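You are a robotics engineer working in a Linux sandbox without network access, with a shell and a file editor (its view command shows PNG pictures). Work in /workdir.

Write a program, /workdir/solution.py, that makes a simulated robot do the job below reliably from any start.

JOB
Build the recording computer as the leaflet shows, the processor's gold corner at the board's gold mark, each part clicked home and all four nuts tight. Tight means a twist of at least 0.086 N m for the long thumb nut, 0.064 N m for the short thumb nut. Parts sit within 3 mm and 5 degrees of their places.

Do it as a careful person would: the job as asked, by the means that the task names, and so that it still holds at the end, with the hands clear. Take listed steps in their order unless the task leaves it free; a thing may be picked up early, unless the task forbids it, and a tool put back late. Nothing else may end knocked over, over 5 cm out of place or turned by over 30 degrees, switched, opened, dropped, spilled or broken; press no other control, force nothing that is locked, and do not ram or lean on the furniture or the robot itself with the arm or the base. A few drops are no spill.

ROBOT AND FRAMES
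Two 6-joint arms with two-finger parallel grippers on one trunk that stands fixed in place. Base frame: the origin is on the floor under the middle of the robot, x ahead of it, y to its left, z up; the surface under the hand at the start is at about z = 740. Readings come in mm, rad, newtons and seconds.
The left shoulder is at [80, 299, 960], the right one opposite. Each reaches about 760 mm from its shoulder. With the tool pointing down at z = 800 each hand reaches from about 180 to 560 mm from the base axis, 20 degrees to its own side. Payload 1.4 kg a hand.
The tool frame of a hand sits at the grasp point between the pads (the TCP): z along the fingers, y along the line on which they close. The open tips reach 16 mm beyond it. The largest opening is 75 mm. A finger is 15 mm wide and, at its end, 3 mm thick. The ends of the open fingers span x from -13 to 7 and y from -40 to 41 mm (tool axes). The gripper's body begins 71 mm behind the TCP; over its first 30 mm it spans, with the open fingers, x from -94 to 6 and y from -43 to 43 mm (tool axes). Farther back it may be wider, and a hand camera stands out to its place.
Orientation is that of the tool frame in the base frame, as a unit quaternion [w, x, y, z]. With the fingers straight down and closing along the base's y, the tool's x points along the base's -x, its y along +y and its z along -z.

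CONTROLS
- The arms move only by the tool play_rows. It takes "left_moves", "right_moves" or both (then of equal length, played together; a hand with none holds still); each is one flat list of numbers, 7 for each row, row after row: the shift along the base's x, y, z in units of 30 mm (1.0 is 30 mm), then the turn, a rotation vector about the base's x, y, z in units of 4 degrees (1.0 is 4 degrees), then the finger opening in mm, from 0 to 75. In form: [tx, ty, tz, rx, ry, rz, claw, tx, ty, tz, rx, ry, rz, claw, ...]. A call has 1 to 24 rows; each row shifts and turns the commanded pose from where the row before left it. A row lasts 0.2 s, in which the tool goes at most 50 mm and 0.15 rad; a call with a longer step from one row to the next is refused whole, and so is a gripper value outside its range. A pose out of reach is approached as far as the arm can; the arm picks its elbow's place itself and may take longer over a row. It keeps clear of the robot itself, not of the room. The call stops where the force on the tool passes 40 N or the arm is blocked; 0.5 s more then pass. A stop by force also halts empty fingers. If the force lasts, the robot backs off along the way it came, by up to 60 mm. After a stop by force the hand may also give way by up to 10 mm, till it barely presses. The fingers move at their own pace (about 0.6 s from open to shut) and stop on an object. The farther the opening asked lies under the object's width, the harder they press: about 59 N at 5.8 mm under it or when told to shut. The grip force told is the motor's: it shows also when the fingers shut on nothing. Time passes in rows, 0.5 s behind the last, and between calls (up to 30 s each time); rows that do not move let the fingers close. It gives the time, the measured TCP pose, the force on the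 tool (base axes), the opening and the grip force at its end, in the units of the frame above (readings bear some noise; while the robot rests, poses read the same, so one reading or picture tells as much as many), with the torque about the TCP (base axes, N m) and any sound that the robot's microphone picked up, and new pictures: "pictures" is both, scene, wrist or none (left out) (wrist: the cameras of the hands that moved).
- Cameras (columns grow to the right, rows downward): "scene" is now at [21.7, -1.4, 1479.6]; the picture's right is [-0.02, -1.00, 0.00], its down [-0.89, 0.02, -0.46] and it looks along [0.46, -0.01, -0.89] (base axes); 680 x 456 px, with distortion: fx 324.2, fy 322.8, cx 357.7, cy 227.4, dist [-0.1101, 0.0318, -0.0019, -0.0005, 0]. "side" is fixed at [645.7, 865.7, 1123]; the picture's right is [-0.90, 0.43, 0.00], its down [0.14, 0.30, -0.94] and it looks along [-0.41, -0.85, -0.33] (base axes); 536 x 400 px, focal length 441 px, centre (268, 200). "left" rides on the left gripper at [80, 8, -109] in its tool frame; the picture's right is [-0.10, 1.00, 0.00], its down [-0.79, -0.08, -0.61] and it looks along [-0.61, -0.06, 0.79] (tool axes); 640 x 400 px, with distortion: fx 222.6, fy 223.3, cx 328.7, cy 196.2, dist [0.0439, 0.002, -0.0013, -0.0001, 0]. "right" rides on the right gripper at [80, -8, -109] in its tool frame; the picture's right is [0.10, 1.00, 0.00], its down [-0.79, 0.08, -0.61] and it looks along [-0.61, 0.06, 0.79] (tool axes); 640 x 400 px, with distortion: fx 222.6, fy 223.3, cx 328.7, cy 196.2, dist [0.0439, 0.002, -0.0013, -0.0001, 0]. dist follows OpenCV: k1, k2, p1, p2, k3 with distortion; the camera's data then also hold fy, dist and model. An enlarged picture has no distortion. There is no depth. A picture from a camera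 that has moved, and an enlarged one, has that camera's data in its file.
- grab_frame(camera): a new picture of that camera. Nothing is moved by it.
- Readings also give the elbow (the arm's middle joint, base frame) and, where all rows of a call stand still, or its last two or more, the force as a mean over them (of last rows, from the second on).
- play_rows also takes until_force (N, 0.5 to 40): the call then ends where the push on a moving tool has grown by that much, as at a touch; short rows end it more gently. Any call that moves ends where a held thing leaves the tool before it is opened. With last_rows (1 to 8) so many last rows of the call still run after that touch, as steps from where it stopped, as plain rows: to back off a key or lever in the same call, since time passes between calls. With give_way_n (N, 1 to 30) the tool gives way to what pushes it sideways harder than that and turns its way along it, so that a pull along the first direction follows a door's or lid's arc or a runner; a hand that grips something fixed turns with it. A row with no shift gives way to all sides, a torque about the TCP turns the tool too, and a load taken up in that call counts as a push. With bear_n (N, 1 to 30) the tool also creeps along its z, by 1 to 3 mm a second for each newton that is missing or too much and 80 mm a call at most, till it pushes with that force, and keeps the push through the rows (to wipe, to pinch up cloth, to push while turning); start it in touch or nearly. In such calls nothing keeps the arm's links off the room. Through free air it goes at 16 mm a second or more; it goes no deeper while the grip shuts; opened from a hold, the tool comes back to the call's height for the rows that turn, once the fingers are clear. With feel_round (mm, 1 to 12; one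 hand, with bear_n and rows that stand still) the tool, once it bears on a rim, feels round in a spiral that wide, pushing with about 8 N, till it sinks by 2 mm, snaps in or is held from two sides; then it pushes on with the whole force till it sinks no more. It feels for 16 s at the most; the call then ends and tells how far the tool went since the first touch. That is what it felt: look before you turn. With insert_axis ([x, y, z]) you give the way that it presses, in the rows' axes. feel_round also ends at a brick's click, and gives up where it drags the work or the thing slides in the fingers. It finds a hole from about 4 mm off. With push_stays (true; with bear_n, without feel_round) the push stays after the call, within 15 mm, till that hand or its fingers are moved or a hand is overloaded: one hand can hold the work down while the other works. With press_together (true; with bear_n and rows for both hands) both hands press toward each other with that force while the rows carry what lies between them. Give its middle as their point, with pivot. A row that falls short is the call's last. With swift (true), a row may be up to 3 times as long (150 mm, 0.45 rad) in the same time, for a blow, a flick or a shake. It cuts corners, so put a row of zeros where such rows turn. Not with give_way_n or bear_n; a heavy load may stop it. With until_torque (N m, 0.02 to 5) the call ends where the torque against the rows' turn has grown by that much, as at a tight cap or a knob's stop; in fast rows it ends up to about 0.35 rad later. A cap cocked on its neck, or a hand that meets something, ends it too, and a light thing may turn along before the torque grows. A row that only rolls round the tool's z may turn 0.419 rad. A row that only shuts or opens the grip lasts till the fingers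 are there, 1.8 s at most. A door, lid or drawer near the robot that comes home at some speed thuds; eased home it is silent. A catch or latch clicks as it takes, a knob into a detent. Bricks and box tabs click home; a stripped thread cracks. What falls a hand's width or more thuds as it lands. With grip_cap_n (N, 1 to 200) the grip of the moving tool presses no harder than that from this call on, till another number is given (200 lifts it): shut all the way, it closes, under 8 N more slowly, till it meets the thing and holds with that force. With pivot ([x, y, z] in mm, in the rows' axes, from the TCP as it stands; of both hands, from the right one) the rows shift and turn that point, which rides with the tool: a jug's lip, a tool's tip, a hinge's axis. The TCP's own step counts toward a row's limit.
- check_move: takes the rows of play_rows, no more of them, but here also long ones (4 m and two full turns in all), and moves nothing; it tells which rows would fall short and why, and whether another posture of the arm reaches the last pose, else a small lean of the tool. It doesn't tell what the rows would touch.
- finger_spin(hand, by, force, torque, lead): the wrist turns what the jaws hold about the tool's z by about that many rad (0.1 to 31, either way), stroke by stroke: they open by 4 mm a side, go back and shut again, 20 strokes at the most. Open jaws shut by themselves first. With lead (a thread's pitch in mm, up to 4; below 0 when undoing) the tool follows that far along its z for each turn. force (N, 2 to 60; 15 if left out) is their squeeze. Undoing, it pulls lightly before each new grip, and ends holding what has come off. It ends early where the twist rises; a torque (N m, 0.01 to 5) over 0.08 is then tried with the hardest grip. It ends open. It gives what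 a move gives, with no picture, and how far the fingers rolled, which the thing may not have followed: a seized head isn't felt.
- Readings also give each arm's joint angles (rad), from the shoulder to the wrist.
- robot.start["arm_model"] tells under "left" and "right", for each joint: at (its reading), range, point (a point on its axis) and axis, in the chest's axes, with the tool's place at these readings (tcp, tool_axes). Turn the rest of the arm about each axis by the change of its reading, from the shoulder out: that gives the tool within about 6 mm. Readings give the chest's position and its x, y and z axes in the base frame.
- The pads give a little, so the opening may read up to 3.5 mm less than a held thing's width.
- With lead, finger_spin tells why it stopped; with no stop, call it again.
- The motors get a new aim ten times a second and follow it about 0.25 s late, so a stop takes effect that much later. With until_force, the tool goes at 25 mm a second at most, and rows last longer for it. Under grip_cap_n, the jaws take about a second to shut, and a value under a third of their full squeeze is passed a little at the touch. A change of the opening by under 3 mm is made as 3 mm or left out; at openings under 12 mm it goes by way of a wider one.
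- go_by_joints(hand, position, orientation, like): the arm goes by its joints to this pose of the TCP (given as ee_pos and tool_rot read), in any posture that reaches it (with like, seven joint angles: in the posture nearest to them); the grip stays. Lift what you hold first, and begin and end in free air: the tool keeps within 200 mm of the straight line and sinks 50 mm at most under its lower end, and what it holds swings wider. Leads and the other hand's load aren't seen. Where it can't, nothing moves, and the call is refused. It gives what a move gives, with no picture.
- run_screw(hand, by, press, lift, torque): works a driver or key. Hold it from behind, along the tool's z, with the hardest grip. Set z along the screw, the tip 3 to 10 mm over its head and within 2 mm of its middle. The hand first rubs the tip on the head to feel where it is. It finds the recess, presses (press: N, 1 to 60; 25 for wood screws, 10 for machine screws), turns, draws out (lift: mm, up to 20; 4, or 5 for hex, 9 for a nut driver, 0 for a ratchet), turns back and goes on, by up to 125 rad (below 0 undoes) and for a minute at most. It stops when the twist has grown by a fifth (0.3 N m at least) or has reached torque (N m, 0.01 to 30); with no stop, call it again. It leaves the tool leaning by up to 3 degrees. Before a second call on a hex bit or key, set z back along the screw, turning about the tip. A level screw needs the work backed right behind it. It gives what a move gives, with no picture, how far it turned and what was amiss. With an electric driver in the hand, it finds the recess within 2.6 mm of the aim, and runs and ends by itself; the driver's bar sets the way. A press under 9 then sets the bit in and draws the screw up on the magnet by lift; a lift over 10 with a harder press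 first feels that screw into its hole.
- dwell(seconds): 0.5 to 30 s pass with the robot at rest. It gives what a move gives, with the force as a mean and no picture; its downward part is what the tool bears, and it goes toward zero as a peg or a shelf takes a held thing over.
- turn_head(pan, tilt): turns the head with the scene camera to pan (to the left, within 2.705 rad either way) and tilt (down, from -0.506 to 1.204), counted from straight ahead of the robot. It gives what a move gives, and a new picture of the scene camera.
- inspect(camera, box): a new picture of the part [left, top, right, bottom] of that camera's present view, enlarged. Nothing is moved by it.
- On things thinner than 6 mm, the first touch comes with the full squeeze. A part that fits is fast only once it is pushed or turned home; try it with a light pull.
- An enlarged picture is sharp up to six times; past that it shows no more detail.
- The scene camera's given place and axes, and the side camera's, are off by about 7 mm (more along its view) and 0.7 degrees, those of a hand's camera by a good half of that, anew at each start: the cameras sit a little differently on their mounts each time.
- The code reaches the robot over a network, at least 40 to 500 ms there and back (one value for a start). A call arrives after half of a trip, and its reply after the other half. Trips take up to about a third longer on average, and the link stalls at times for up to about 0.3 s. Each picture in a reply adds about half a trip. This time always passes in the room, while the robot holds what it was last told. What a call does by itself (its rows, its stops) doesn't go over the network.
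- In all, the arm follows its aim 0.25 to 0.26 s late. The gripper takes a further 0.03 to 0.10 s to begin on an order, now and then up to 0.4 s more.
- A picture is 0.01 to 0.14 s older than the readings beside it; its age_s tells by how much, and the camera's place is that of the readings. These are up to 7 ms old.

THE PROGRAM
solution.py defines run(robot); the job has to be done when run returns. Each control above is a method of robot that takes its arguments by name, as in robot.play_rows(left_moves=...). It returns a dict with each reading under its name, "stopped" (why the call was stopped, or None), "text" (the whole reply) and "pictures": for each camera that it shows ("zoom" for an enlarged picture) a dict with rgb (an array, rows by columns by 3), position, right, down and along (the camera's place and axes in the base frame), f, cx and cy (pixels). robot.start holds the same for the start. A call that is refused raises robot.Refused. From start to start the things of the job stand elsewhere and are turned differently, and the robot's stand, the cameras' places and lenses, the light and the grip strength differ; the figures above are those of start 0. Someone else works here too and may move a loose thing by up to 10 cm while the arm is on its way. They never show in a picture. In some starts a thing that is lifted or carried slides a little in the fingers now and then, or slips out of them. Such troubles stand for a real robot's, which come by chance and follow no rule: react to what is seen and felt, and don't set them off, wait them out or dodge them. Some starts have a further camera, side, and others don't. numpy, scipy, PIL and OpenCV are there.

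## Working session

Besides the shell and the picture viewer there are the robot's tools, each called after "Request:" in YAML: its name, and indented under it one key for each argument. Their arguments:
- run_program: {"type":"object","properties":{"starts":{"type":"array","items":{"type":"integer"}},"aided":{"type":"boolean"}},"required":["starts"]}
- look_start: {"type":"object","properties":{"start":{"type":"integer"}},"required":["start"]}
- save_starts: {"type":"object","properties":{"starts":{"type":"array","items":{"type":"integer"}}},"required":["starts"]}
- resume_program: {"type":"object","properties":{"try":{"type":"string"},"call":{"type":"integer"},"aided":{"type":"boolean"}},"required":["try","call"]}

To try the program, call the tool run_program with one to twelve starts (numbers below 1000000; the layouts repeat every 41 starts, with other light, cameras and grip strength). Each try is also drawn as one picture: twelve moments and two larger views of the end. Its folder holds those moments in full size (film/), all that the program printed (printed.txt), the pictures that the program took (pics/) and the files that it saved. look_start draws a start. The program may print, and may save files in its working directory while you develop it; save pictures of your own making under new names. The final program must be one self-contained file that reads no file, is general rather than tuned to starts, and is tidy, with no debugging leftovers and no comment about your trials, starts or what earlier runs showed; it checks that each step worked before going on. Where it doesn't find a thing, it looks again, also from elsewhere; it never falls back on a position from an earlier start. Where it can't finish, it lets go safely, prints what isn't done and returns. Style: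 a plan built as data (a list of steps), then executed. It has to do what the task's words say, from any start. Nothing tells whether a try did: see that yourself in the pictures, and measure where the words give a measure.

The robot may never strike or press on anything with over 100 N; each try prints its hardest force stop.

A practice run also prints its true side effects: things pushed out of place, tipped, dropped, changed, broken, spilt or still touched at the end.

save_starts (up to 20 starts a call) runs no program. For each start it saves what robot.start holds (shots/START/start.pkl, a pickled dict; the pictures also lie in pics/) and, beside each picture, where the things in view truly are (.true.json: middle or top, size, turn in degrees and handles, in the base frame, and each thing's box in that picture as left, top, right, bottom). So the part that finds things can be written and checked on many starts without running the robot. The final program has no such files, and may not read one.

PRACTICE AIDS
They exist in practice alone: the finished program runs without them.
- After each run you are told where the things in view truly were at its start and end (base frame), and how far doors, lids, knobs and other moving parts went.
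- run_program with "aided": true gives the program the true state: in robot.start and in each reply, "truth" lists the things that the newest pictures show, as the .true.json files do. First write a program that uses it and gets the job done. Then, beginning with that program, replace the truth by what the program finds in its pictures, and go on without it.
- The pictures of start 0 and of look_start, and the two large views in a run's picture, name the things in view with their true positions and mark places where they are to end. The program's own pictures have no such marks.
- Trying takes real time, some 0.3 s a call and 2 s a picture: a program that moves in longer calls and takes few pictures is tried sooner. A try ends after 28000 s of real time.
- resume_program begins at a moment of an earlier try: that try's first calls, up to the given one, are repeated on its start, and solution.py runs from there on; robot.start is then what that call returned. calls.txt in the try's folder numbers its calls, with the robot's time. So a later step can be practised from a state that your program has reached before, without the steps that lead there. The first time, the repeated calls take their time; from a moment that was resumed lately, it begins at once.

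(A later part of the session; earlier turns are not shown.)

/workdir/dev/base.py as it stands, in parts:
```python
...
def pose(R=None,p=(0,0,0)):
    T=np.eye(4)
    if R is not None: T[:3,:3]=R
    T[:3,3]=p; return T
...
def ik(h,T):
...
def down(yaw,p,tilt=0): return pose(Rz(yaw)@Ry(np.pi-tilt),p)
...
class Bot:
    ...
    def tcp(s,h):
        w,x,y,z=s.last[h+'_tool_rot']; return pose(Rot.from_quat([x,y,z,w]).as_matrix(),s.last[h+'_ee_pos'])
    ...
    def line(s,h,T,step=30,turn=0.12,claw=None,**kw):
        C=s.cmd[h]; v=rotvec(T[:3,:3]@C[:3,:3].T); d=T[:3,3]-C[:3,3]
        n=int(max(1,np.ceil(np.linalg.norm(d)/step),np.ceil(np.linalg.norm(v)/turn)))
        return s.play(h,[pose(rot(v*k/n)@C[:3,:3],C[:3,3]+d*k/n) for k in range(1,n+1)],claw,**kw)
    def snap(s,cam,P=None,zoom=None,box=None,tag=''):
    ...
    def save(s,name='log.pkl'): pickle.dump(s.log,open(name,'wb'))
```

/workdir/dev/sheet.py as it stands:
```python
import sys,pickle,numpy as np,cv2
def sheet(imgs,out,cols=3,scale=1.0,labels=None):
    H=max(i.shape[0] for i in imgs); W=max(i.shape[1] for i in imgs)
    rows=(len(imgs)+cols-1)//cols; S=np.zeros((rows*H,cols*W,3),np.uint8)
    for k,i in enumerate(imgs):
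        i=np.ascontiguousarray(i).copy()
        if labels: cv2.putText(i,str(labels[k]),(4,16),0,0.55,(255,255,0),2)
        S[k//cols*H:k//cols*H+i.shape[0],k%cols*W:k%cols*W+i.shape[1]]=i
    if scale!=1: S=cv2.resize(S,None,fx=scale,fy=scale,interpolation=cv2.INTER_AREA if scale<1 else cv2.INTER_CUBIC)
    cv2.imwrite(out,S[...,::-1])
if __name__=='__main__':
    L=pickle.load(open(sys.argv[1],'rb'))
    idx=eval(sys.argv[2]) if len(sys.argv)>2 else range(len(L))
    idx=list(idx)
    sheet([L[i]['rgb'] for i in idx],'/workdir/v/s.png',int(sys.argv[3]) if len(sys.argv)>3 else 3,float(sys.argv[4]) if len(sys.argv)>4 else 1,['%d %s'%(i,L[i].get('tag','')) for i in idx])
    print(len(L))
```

View /workdir/v/s.png

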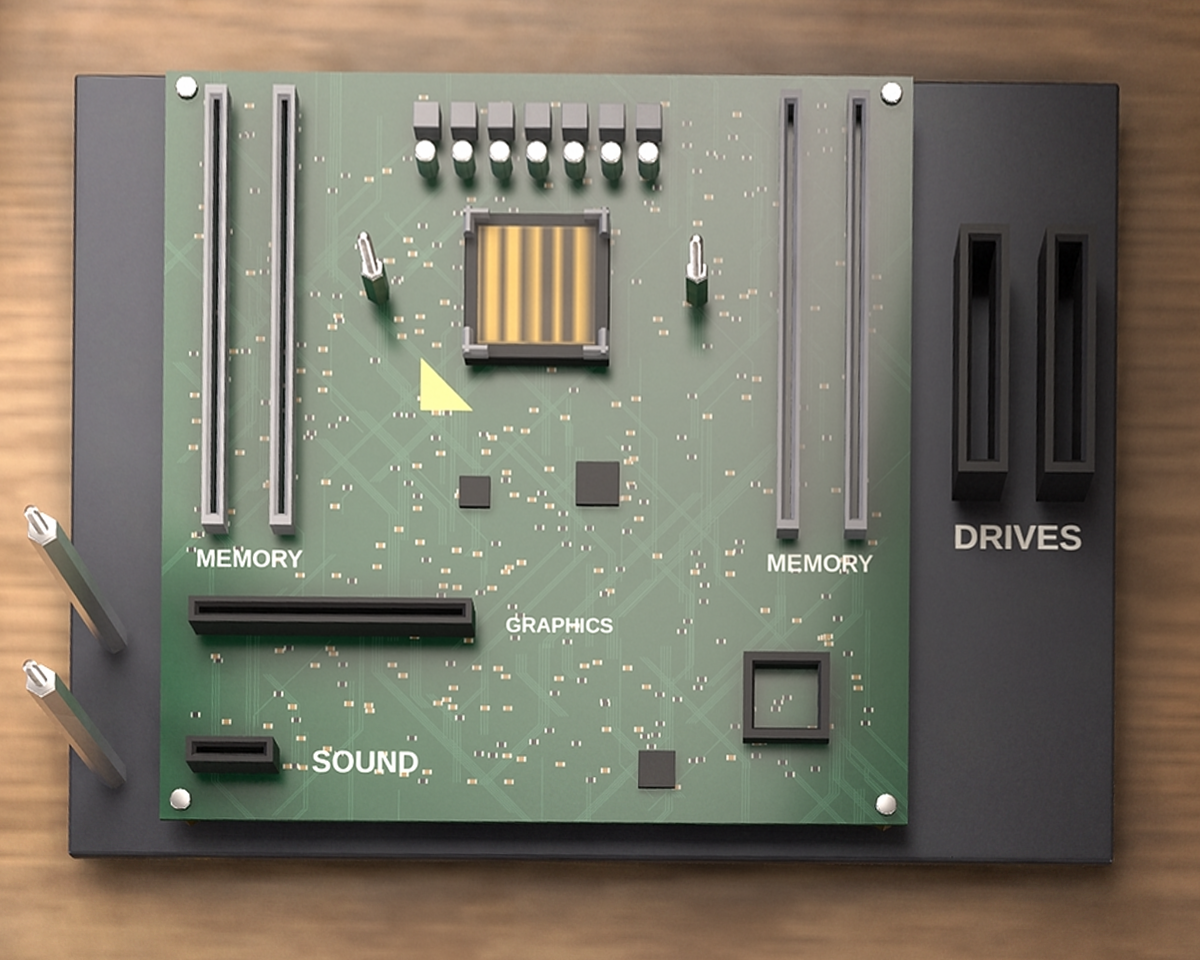

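```bash
cd /workdir && cat > solution.py <<'EOF'
import sys; sys.path.insert(0,'/workdir/dev')
from base import *
def run(robot):
    b=Bot(robot)
    b.line('left',down(0.3,[200,560,1000]),40); b.line('right',down(-0.3,[200,-560,1000]),40)
    b.snap('scene',tag='scene')
    for x in (270,430,590):
        for y in (-420,-200,30,250,430):
            b.snap('scene',[x,y,740],3.5,tag='scene')
    parts=dict(cpu=[437,-381,769],hs=[447,-242,760],ln=[250,-271,773],fan=[556,-251,750],cc=[613,-114,750],sn=[343,-302,748],drv=[465,-445,795],ram=[517,315,766],gfx=[330,373,780],snd=[270,387,779])
    for k,P in parts.items(): b.snap('scene',P,6 if k not in('gfx',) else 5,tag='scene')
    n=[0]
    def view(h,yaw,tilt,P,dist,ang,zooms):
        tag='%s%d'%(h[0],n[0]); n[0]+=1
        R=down(yaw,[0,0,0],tilt); C=R@b.mount[h]
        d=C[:3,:3]@np.array([0,-np.sin(ang),np.cos(ang)])
        T=pose(R[:3,:3],np.array(P)-dist*d-C[:3,3]); T[2,3]=max(T[2,3],880)
        if ik(h,T) is None: print('skip',tag,np.round(T[:3,3]));return
        b.line(h,T,40)
        b.snap(h,box=[80,0,560,300],tag=tag)
        for k,z in zooms: b.snap(h,parts[k],z,tag=tag)
    view('right',0,0,[440,-300,755],250,0.2,[('cpu',4),('hs',2.5),('sn',5),('drv',2),('fan',4)])
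    view('right',1.5,0,[440,-300,755],250,0.2,[('cpu',4),('hs',2.5),('sn',5),('fan',4),('cc',5),('ln',4)])
    view('right',-1.5,0,[440,-330,755],250,0.1,[('cpu',4),('hs',2.5),('drv',2),('ln',4)])
    view('right',-1.5,0,[300,-330,755],250,0.1,[('sn',5),('ln',4)])
    view('right',0.3,0.4,[570,-200,755],250,0.0,[('hs',2.5),('fan',4),('cc',5)])
    b.line('right',down(-0.3,[200,-560,1000]),40)
    view('left',0,0,[400,340,755],250,0.0,[('ram',2.5),('gfx',1.7)])
    view('left',0,0,[300,380,755],250,0.0,[('snd',2),('gfx',1.7)])
    view('left',1.5,0,[450,380,755],250,0.0,[('ram',2),('gfx',1.7),('snd',2)])
    view('left',-1.5,0,[450,330,755],250,0.1,[('ram',2),('gfx',1.7),('snd',2)])
    view('left',-1.5,0,[240,400,755],250,0.1,[('gfx',1.7),('snd',2)])
    view('left',1.5,0,[240,400,755],250,0.1,[('gfx',1.7),('snd',2)])
    b.line('left',down(-1.57,[380,120,900]),40)
    for w in (75,40,20,0):
        b.line('left',b.cmd['left'],claw=w); b.line('left',b.cmd['left'],claw=w)
        b.snap('left',box=[160,100,480,300],tag='fing%d'%w)
        b.snap('left',tag='fing%d'%w)
        if w in (75,20):
            b.snap('side',b.tcp('left')[:3,3]+[0,0,40],3,tag='side%d'%w); b.snap('scene',b.tcp('left')[:3,3]+[0,0,40],3,tag='sc%d'%w)
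    b.save()
EOF
```

```text
(no output)
```

Request:
run_program:
  starts: [0]

```text
start 0: the program ran to its end; ended at 83 s after 110 calls; force stops 0; side effects: none; picture: runs/005_start0/film.png
truly, at the start (base frame, mm): open computer frame middle [380.0, 40.0, 791.0], turned -89.0 degrees; processor middle [437.0, -381.0, 769.0], turned -66.0 degrees; heat sink middle [447.0, -242.0, 760.0], turned 163.0 degrees; long thumb nut middle [221.0, -200.0, 773.0], turned 39.0 degrees; long thumb nut middle [250.0, -271.0, 773.0], turned 56.0 degrees; cooling fan middle [556.0, -251.0, 750.0], turned -92.0 degrees; memory stick middle [521.0, 365.0, 766.0], turned -94.0 degrees; memory stick middle [518.0, 331.0, 766.0], turned -94.0 degrees; memory stick middle [515.0, 299.0, 766.0], turned -94.0 degrees; memory stick middle [513.0, 267.0, 766.0], turned -94.0 degrees; chip cooler middle [613.0, -114.0, 750.0], turned -8.0 degrees; graphics card middle [330.0, 373.0, 780.0], turned -85.0 degrees; sound card middle [270.0, 387.0, 779.0], turned -85.0 degrees; short thumb nut middle [343.0, -302.0, 748.0], turned -158.0 degrees; short thumb nut middle [322.0, -401.0, 748.0], turned -3.0 degrees; drive middle [458.0, -428.0, 795.0], turned -66.0 degrees
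truly, at the end (base frame, mm): open computer frame middle [380.0, 40.0, 791.0], turned -89.0 degrees; processor middle [437.0, -381.0, 769.0], turned -66.0 degrees; heat sink middle [447.0, -242.0, 760.0], turned 163.0 degrees; long thumb nut middle [221.0, -200.0, 773.0], turned 39.0 degrees; long thumb nut middle [250.0, -271.0, 773.0], turned 56.0 degrees; cooling fan middle [556.0, -251.0, 750.0], turned -92.0 degrees; memory stick middle [521.0, 365.0, 766.0], turned -94.0 degrees; memory stick middle [518.0, 331.0, 766.0], turned -94.0 degrees; memory stick middle [515.0, 299.0, 766.0], turned -94.0 degrees; memory stick middle [513.0, 267.0, 766.0], turned -94.0 degrees; chip cooler middle [613.0, -114.0, 750.0], turned -8.0 degrees; graphics card middle [330.0, 373.0, 780.0], turned -85.0 degrees; sound card middle [270.0, 387.0, 779.0], turned -85.0 degrees; short thumb nut middle [343.0, -302.0, 748.0], turned -158.0 degrees; short thumb nut middle [322.0, -401.0, 748.0], turned -3.0 degrees; drive middle [458.0, -428.0, 795.0], turned -66.0 degrees
```

```bash
cd /workdir && python3 -c "
import pickle
L=pickle.load(open('runs/005_start0/log.pkl','rb'))
print([(i,p['tag']) for i,p in enumerate(L)][24:])"; python3 dev/sheet.py runs/005_start0/log.pkl "[27,28,29,30,31,33,34,35,36,37,38,41]" 3 0.85
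```

```text
[(24, 'scene'), (25, 'scene'), (26, 'r0'), (27, 'r0'), (28, 'r0'), (29, 'r0'), (30, 'r0'), (31, 'r0'), (32, 'r1'), (33, 'r1'), (34, 'r1'), (35, 'r1'), (36, 'r1'), (37, 'r1'), (38, 'r1'), (39, 'r2'), (40, 'r2'), (41, 'r2'), (42, 'r2'), (43, 'r2'), (44, 'r3'), (45, 'r3'), (46, 'r3'), (47, 'r4'), (48, 'r4'), (49, 'r4'), (50, 'r4'), (51, 'l5'), (52, 'l5'), (53, 'l5'), (54, 'l6'), (55, 'l6'), (56, 'l6'), (57, 'l7'), (58, 'l7'), (59, 'l7'), (60, 'l7'), (61, 'l8'), (62, 'l8'), (63, 'l8'), (64, 'l8'), (65, 'l9'), (66, 'l9'), (67, 'l9'), (68, 'l10'), (69, 'l10'), (70, 'l10'), (71, 'fing75'), (72, 'fing75'), (73, 'side75'), (74, 'sc75'), (75, 'fing40'), (76, 'fing40'), (77, 'fing20'), (78, 'fing20'), (79, 'side20'), (80, 'sc20'), (81, 'fing0'), (82, 'fing0')]
83
```

View /workdir/v/s.png

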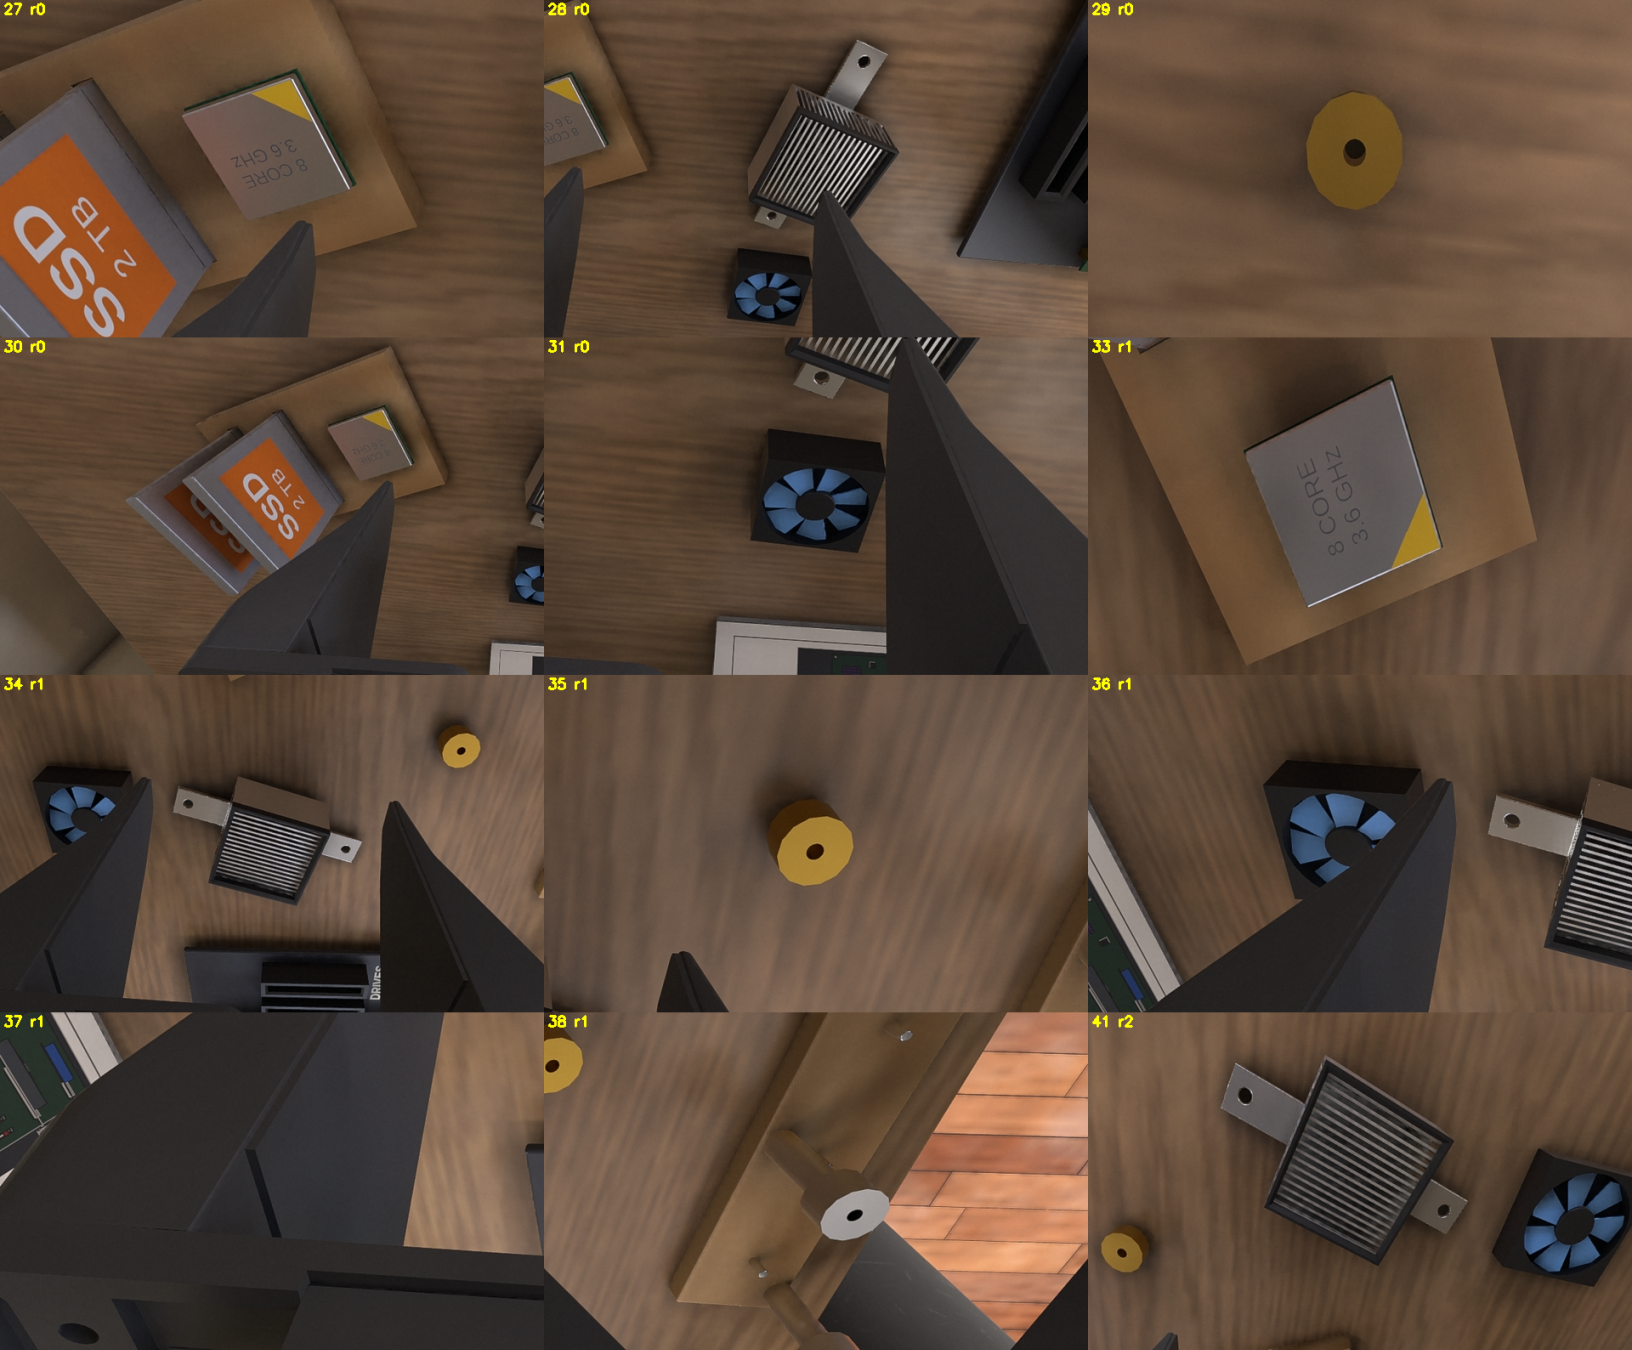

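```bash
cd /workdir && python3 dev/sheet.py runs/005_start0/log.pkl "[50,58,62,55,56,66,67,69,70,71,73,77]" 3 0.85
```

```text
83
```

View /workdir/v/s.png

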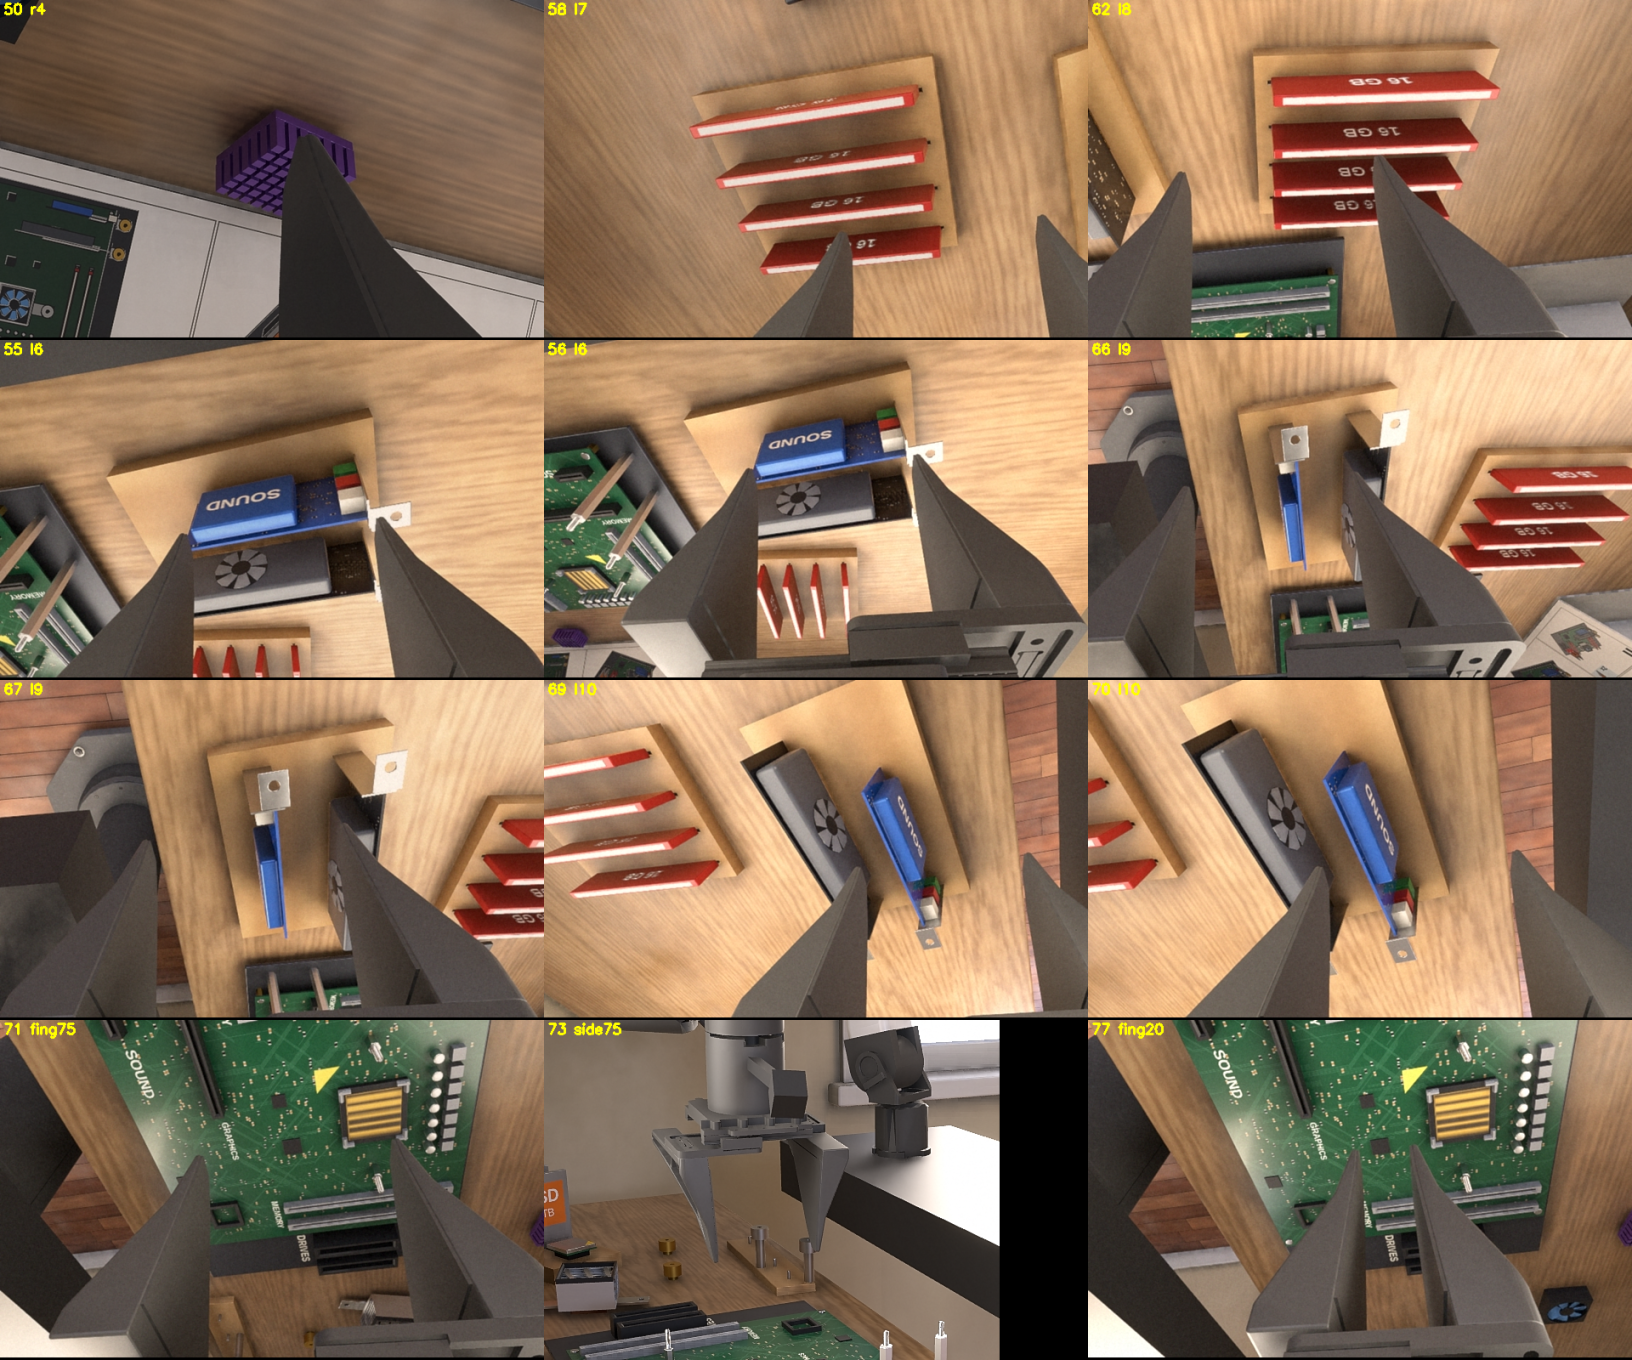

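```bash
cd /workdir && cat > solution.py <<'EOF'
import sys; sys.path.insert(0,'/workdir/dev')
from base import *
def run(robot):
    b=Bot(robot)
    b.line('left',down(0.0,[200,400,1050]),40); b.line('right',down(-0.3,[200,-560,1000]),40)
    parts=dict(cpu=[437,-381,769],hs=[447,-242,760],ln=[250,-271,773],fan=[556,-251,750],cc=[613,-114,750],sn=[343,-302,748],drv=[465,-445,795],ram=[517,315,766],gfx=[300,373,780],sock=[440,50,760],post=[300,190,800],bay=[420,-100,760])
    for k,P in parts.items(): b.snap('side',P,6 if k not in('gfx','ram','post') else 3.5,tag=k)
    C=np.array(b.cam['side']['position']); P=np.array([400,400,1020.]); d=P-C; az=np.arctan2(d[1],d[0])
    for yaw,w in ((az+np.pi,20),(az+np.pi,75),(az+np.pi/2,20)):
        T=down(yaw,P); print(ik('left',T))
        b.line('left',T,claw=w); b.line('left',T); b.snap('side',P+[0,0,60],2,tag='g'); b.snap('side',P+[0,0,20],5,tag='g')
    b.line('left',down(0.0,[250,450,1000]),40)
    # low views with the right camera
    def view(h,yaw,tilt,P,dist,ang,zs):
        R=down(yaw,[0,0,0],tilt); C=R@b.mount[h]
        d=C[:3,:3]@np.array([0,-np.sin(ang),np.cos(ang)])
        T=pose(R[:3,:3],np.array(P)-dist*d-C[:3,3])
        if ik(h,T) is None or T[2,3]<865: print('skip',np.round(T[:3,3]));return
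        b.line(h,T,40); b.snap(h,box=[80,0,560,300],tag='low')
        for k,z in zs: b.snap(h,k,z,tag='low')
    view('right',0.5,0.9,[447,-242,760],230,0.55,[(parts['hs'],3),(parts['fan'],5)])
    view('right',-0.3,0.9,[450,-400,780],230,0.55,[(parts['cpu'],4)])
    view('right',1.0,0.9,[440,50,760],220,0.55,[([440,45,760],4),([440,0,760],4)])
    b.line('right',down(0,[400,-100,950]),40,claw=70)
    T=down(0.02,[425,-100,765]); b.line('right',pose(T[:3,:3],[425,-100,820]),30); b.snap('right',box=[160,100,480,300],tag='bay')
    b.line('right',T,10,until_force=15); b.snap('right',box=[160,100,480,300],tag='bay')
    r=b.line('right',b.cmd['right'],claw=0,grip_cap_n=30); print(r['right_grip_width'])
    for k in range(4):
        T=b.cmd['right'].copy(); T[:3,3]+=[-5,-18,0]
        r=b.line('right',T,6); print(r['stopped'],r['right_ee_pos'],r['right_force'])
        if r['stopped']: break
    b.line('right',b.cmd['right'],claw=70); T=b.cmd['right'].copy(); T[2,3]=900; b.line('right',T)
    b.snap('scene',tag='end')
    b.save()
EOF
```

```text
(no output)
```

Request:
run_program:
  starts: [0]

```text
start 0: the program ran to its end; ended at 48 s after 51 calls; force stops 0; side effects: none; picture: runs/006_start0/film.png
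truly, at the start (base frame, mm): open computer frame middle [380.0, 40.0, 791.0], turned -89.0 degrees; processor middle [437.0, -381.0, 769.0], turned -66.0 degrees; heat sink middle [447.0, -242.0, 760.0], turned 163.0 degrees; long thumb nut middle [221.0, -200.0, 773.0], turned 39.0 degrees; long thumb nut middle [250.0, -271.0, 773.0], turned 56.0 degrees; cooling fan middle [556.0, -251.0, 750.0], turned -92.0 degrees; memory stick middle [521.0, 365.0, 766.0], turned -94.0 degrees; memory stick middle [518.0, 331.0, 766.0], turned -94.0 degrees; memory stick middle [515.0, 299.0, 766.0], turned -94.0 degrees; memory stick middle [513.0, 267.0, 766.0], turned -94.0 degrees; chip cooler middle [613.0, -114.0, 750.0], turned -8.0 degrees; graphics card middle [330.0, 373.0, 780.0], turned -85.0 degrees; sound card middle [270.0, 387.0, 779.0], turned -85.0 degrees; short thumb nut middle [343.0, -302.0, 748.0], turned -158.0 degrees; short thumb nut middle [322.0, -401.0, 748.0], turned -3.0 degrees; drive middle [458.0, -428.0, 795.0], turned -66.0 degrees
truly, at the end (base frame, mm): open computer frame middle [379.0, 4.0, 791.0], turned -93.0 degrees; processor middle [437.0, -381.0, 769.0], turned -66.0 degrees; heat sink middle [447.0, -242.0, 760.0], turned 163.0 degrees; long thumb nut middle [221.0, -200.0, 773.0], turned 39.0 degrees; long thumb nut middle [250.0, -271.0, 773.0], turned 56.0 degrees; cooling fan middle [556.0, -251.0, 750.0], turned -92.0 degrees; memory stick middle [521.0, 365.0, 766.0], turned -94.0 degrees; memory stick middle [518.0, 331.0, 766.0], turned -94.0 degrees; memory stick middle [515.0, 299.0, 766.0], turned -94.0 degrees; memory stick middle [513.0, 267.0, 766.0], turned -94.0 degrees; chip cooler middle [613.0,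 -114.0, 750.0], turned -8.0 degrees; graphics card middle [330.0, 373.0, 780.0], turned -85.0 degrees; sound card middle [270.0, 387.0, 779.0], turned -85.0 degrees; short thumb nut middle [343.0, -302.0, 748.0], turned -158.0 degrees; short thumb nut middle [322.0, -401.0, 748.0], turned -3.0 degrees; drive middle [458.0, -428.0, 795.0], turned -66.0 degrees
None
None
None
44.1
None [426.3, -105.1, 781.1] [2.6, 8.4, 0.2]
None [425.1, -111.4, 780.1] [2.9, 12.2, 0.1]
None [421.7, -125.7, 780.1] [2.1, 13.6, -1.0]
None [416.5, -143.8, 780.0] [4.5, 12.2, -0.1]
```

```bash
cd /workdir && python3 dev/sheet.py runs/006_start0/log.pkl "[0,1,2,3,5,8,12,13,15,16,17,9]" 3 1
```

```text
29
```

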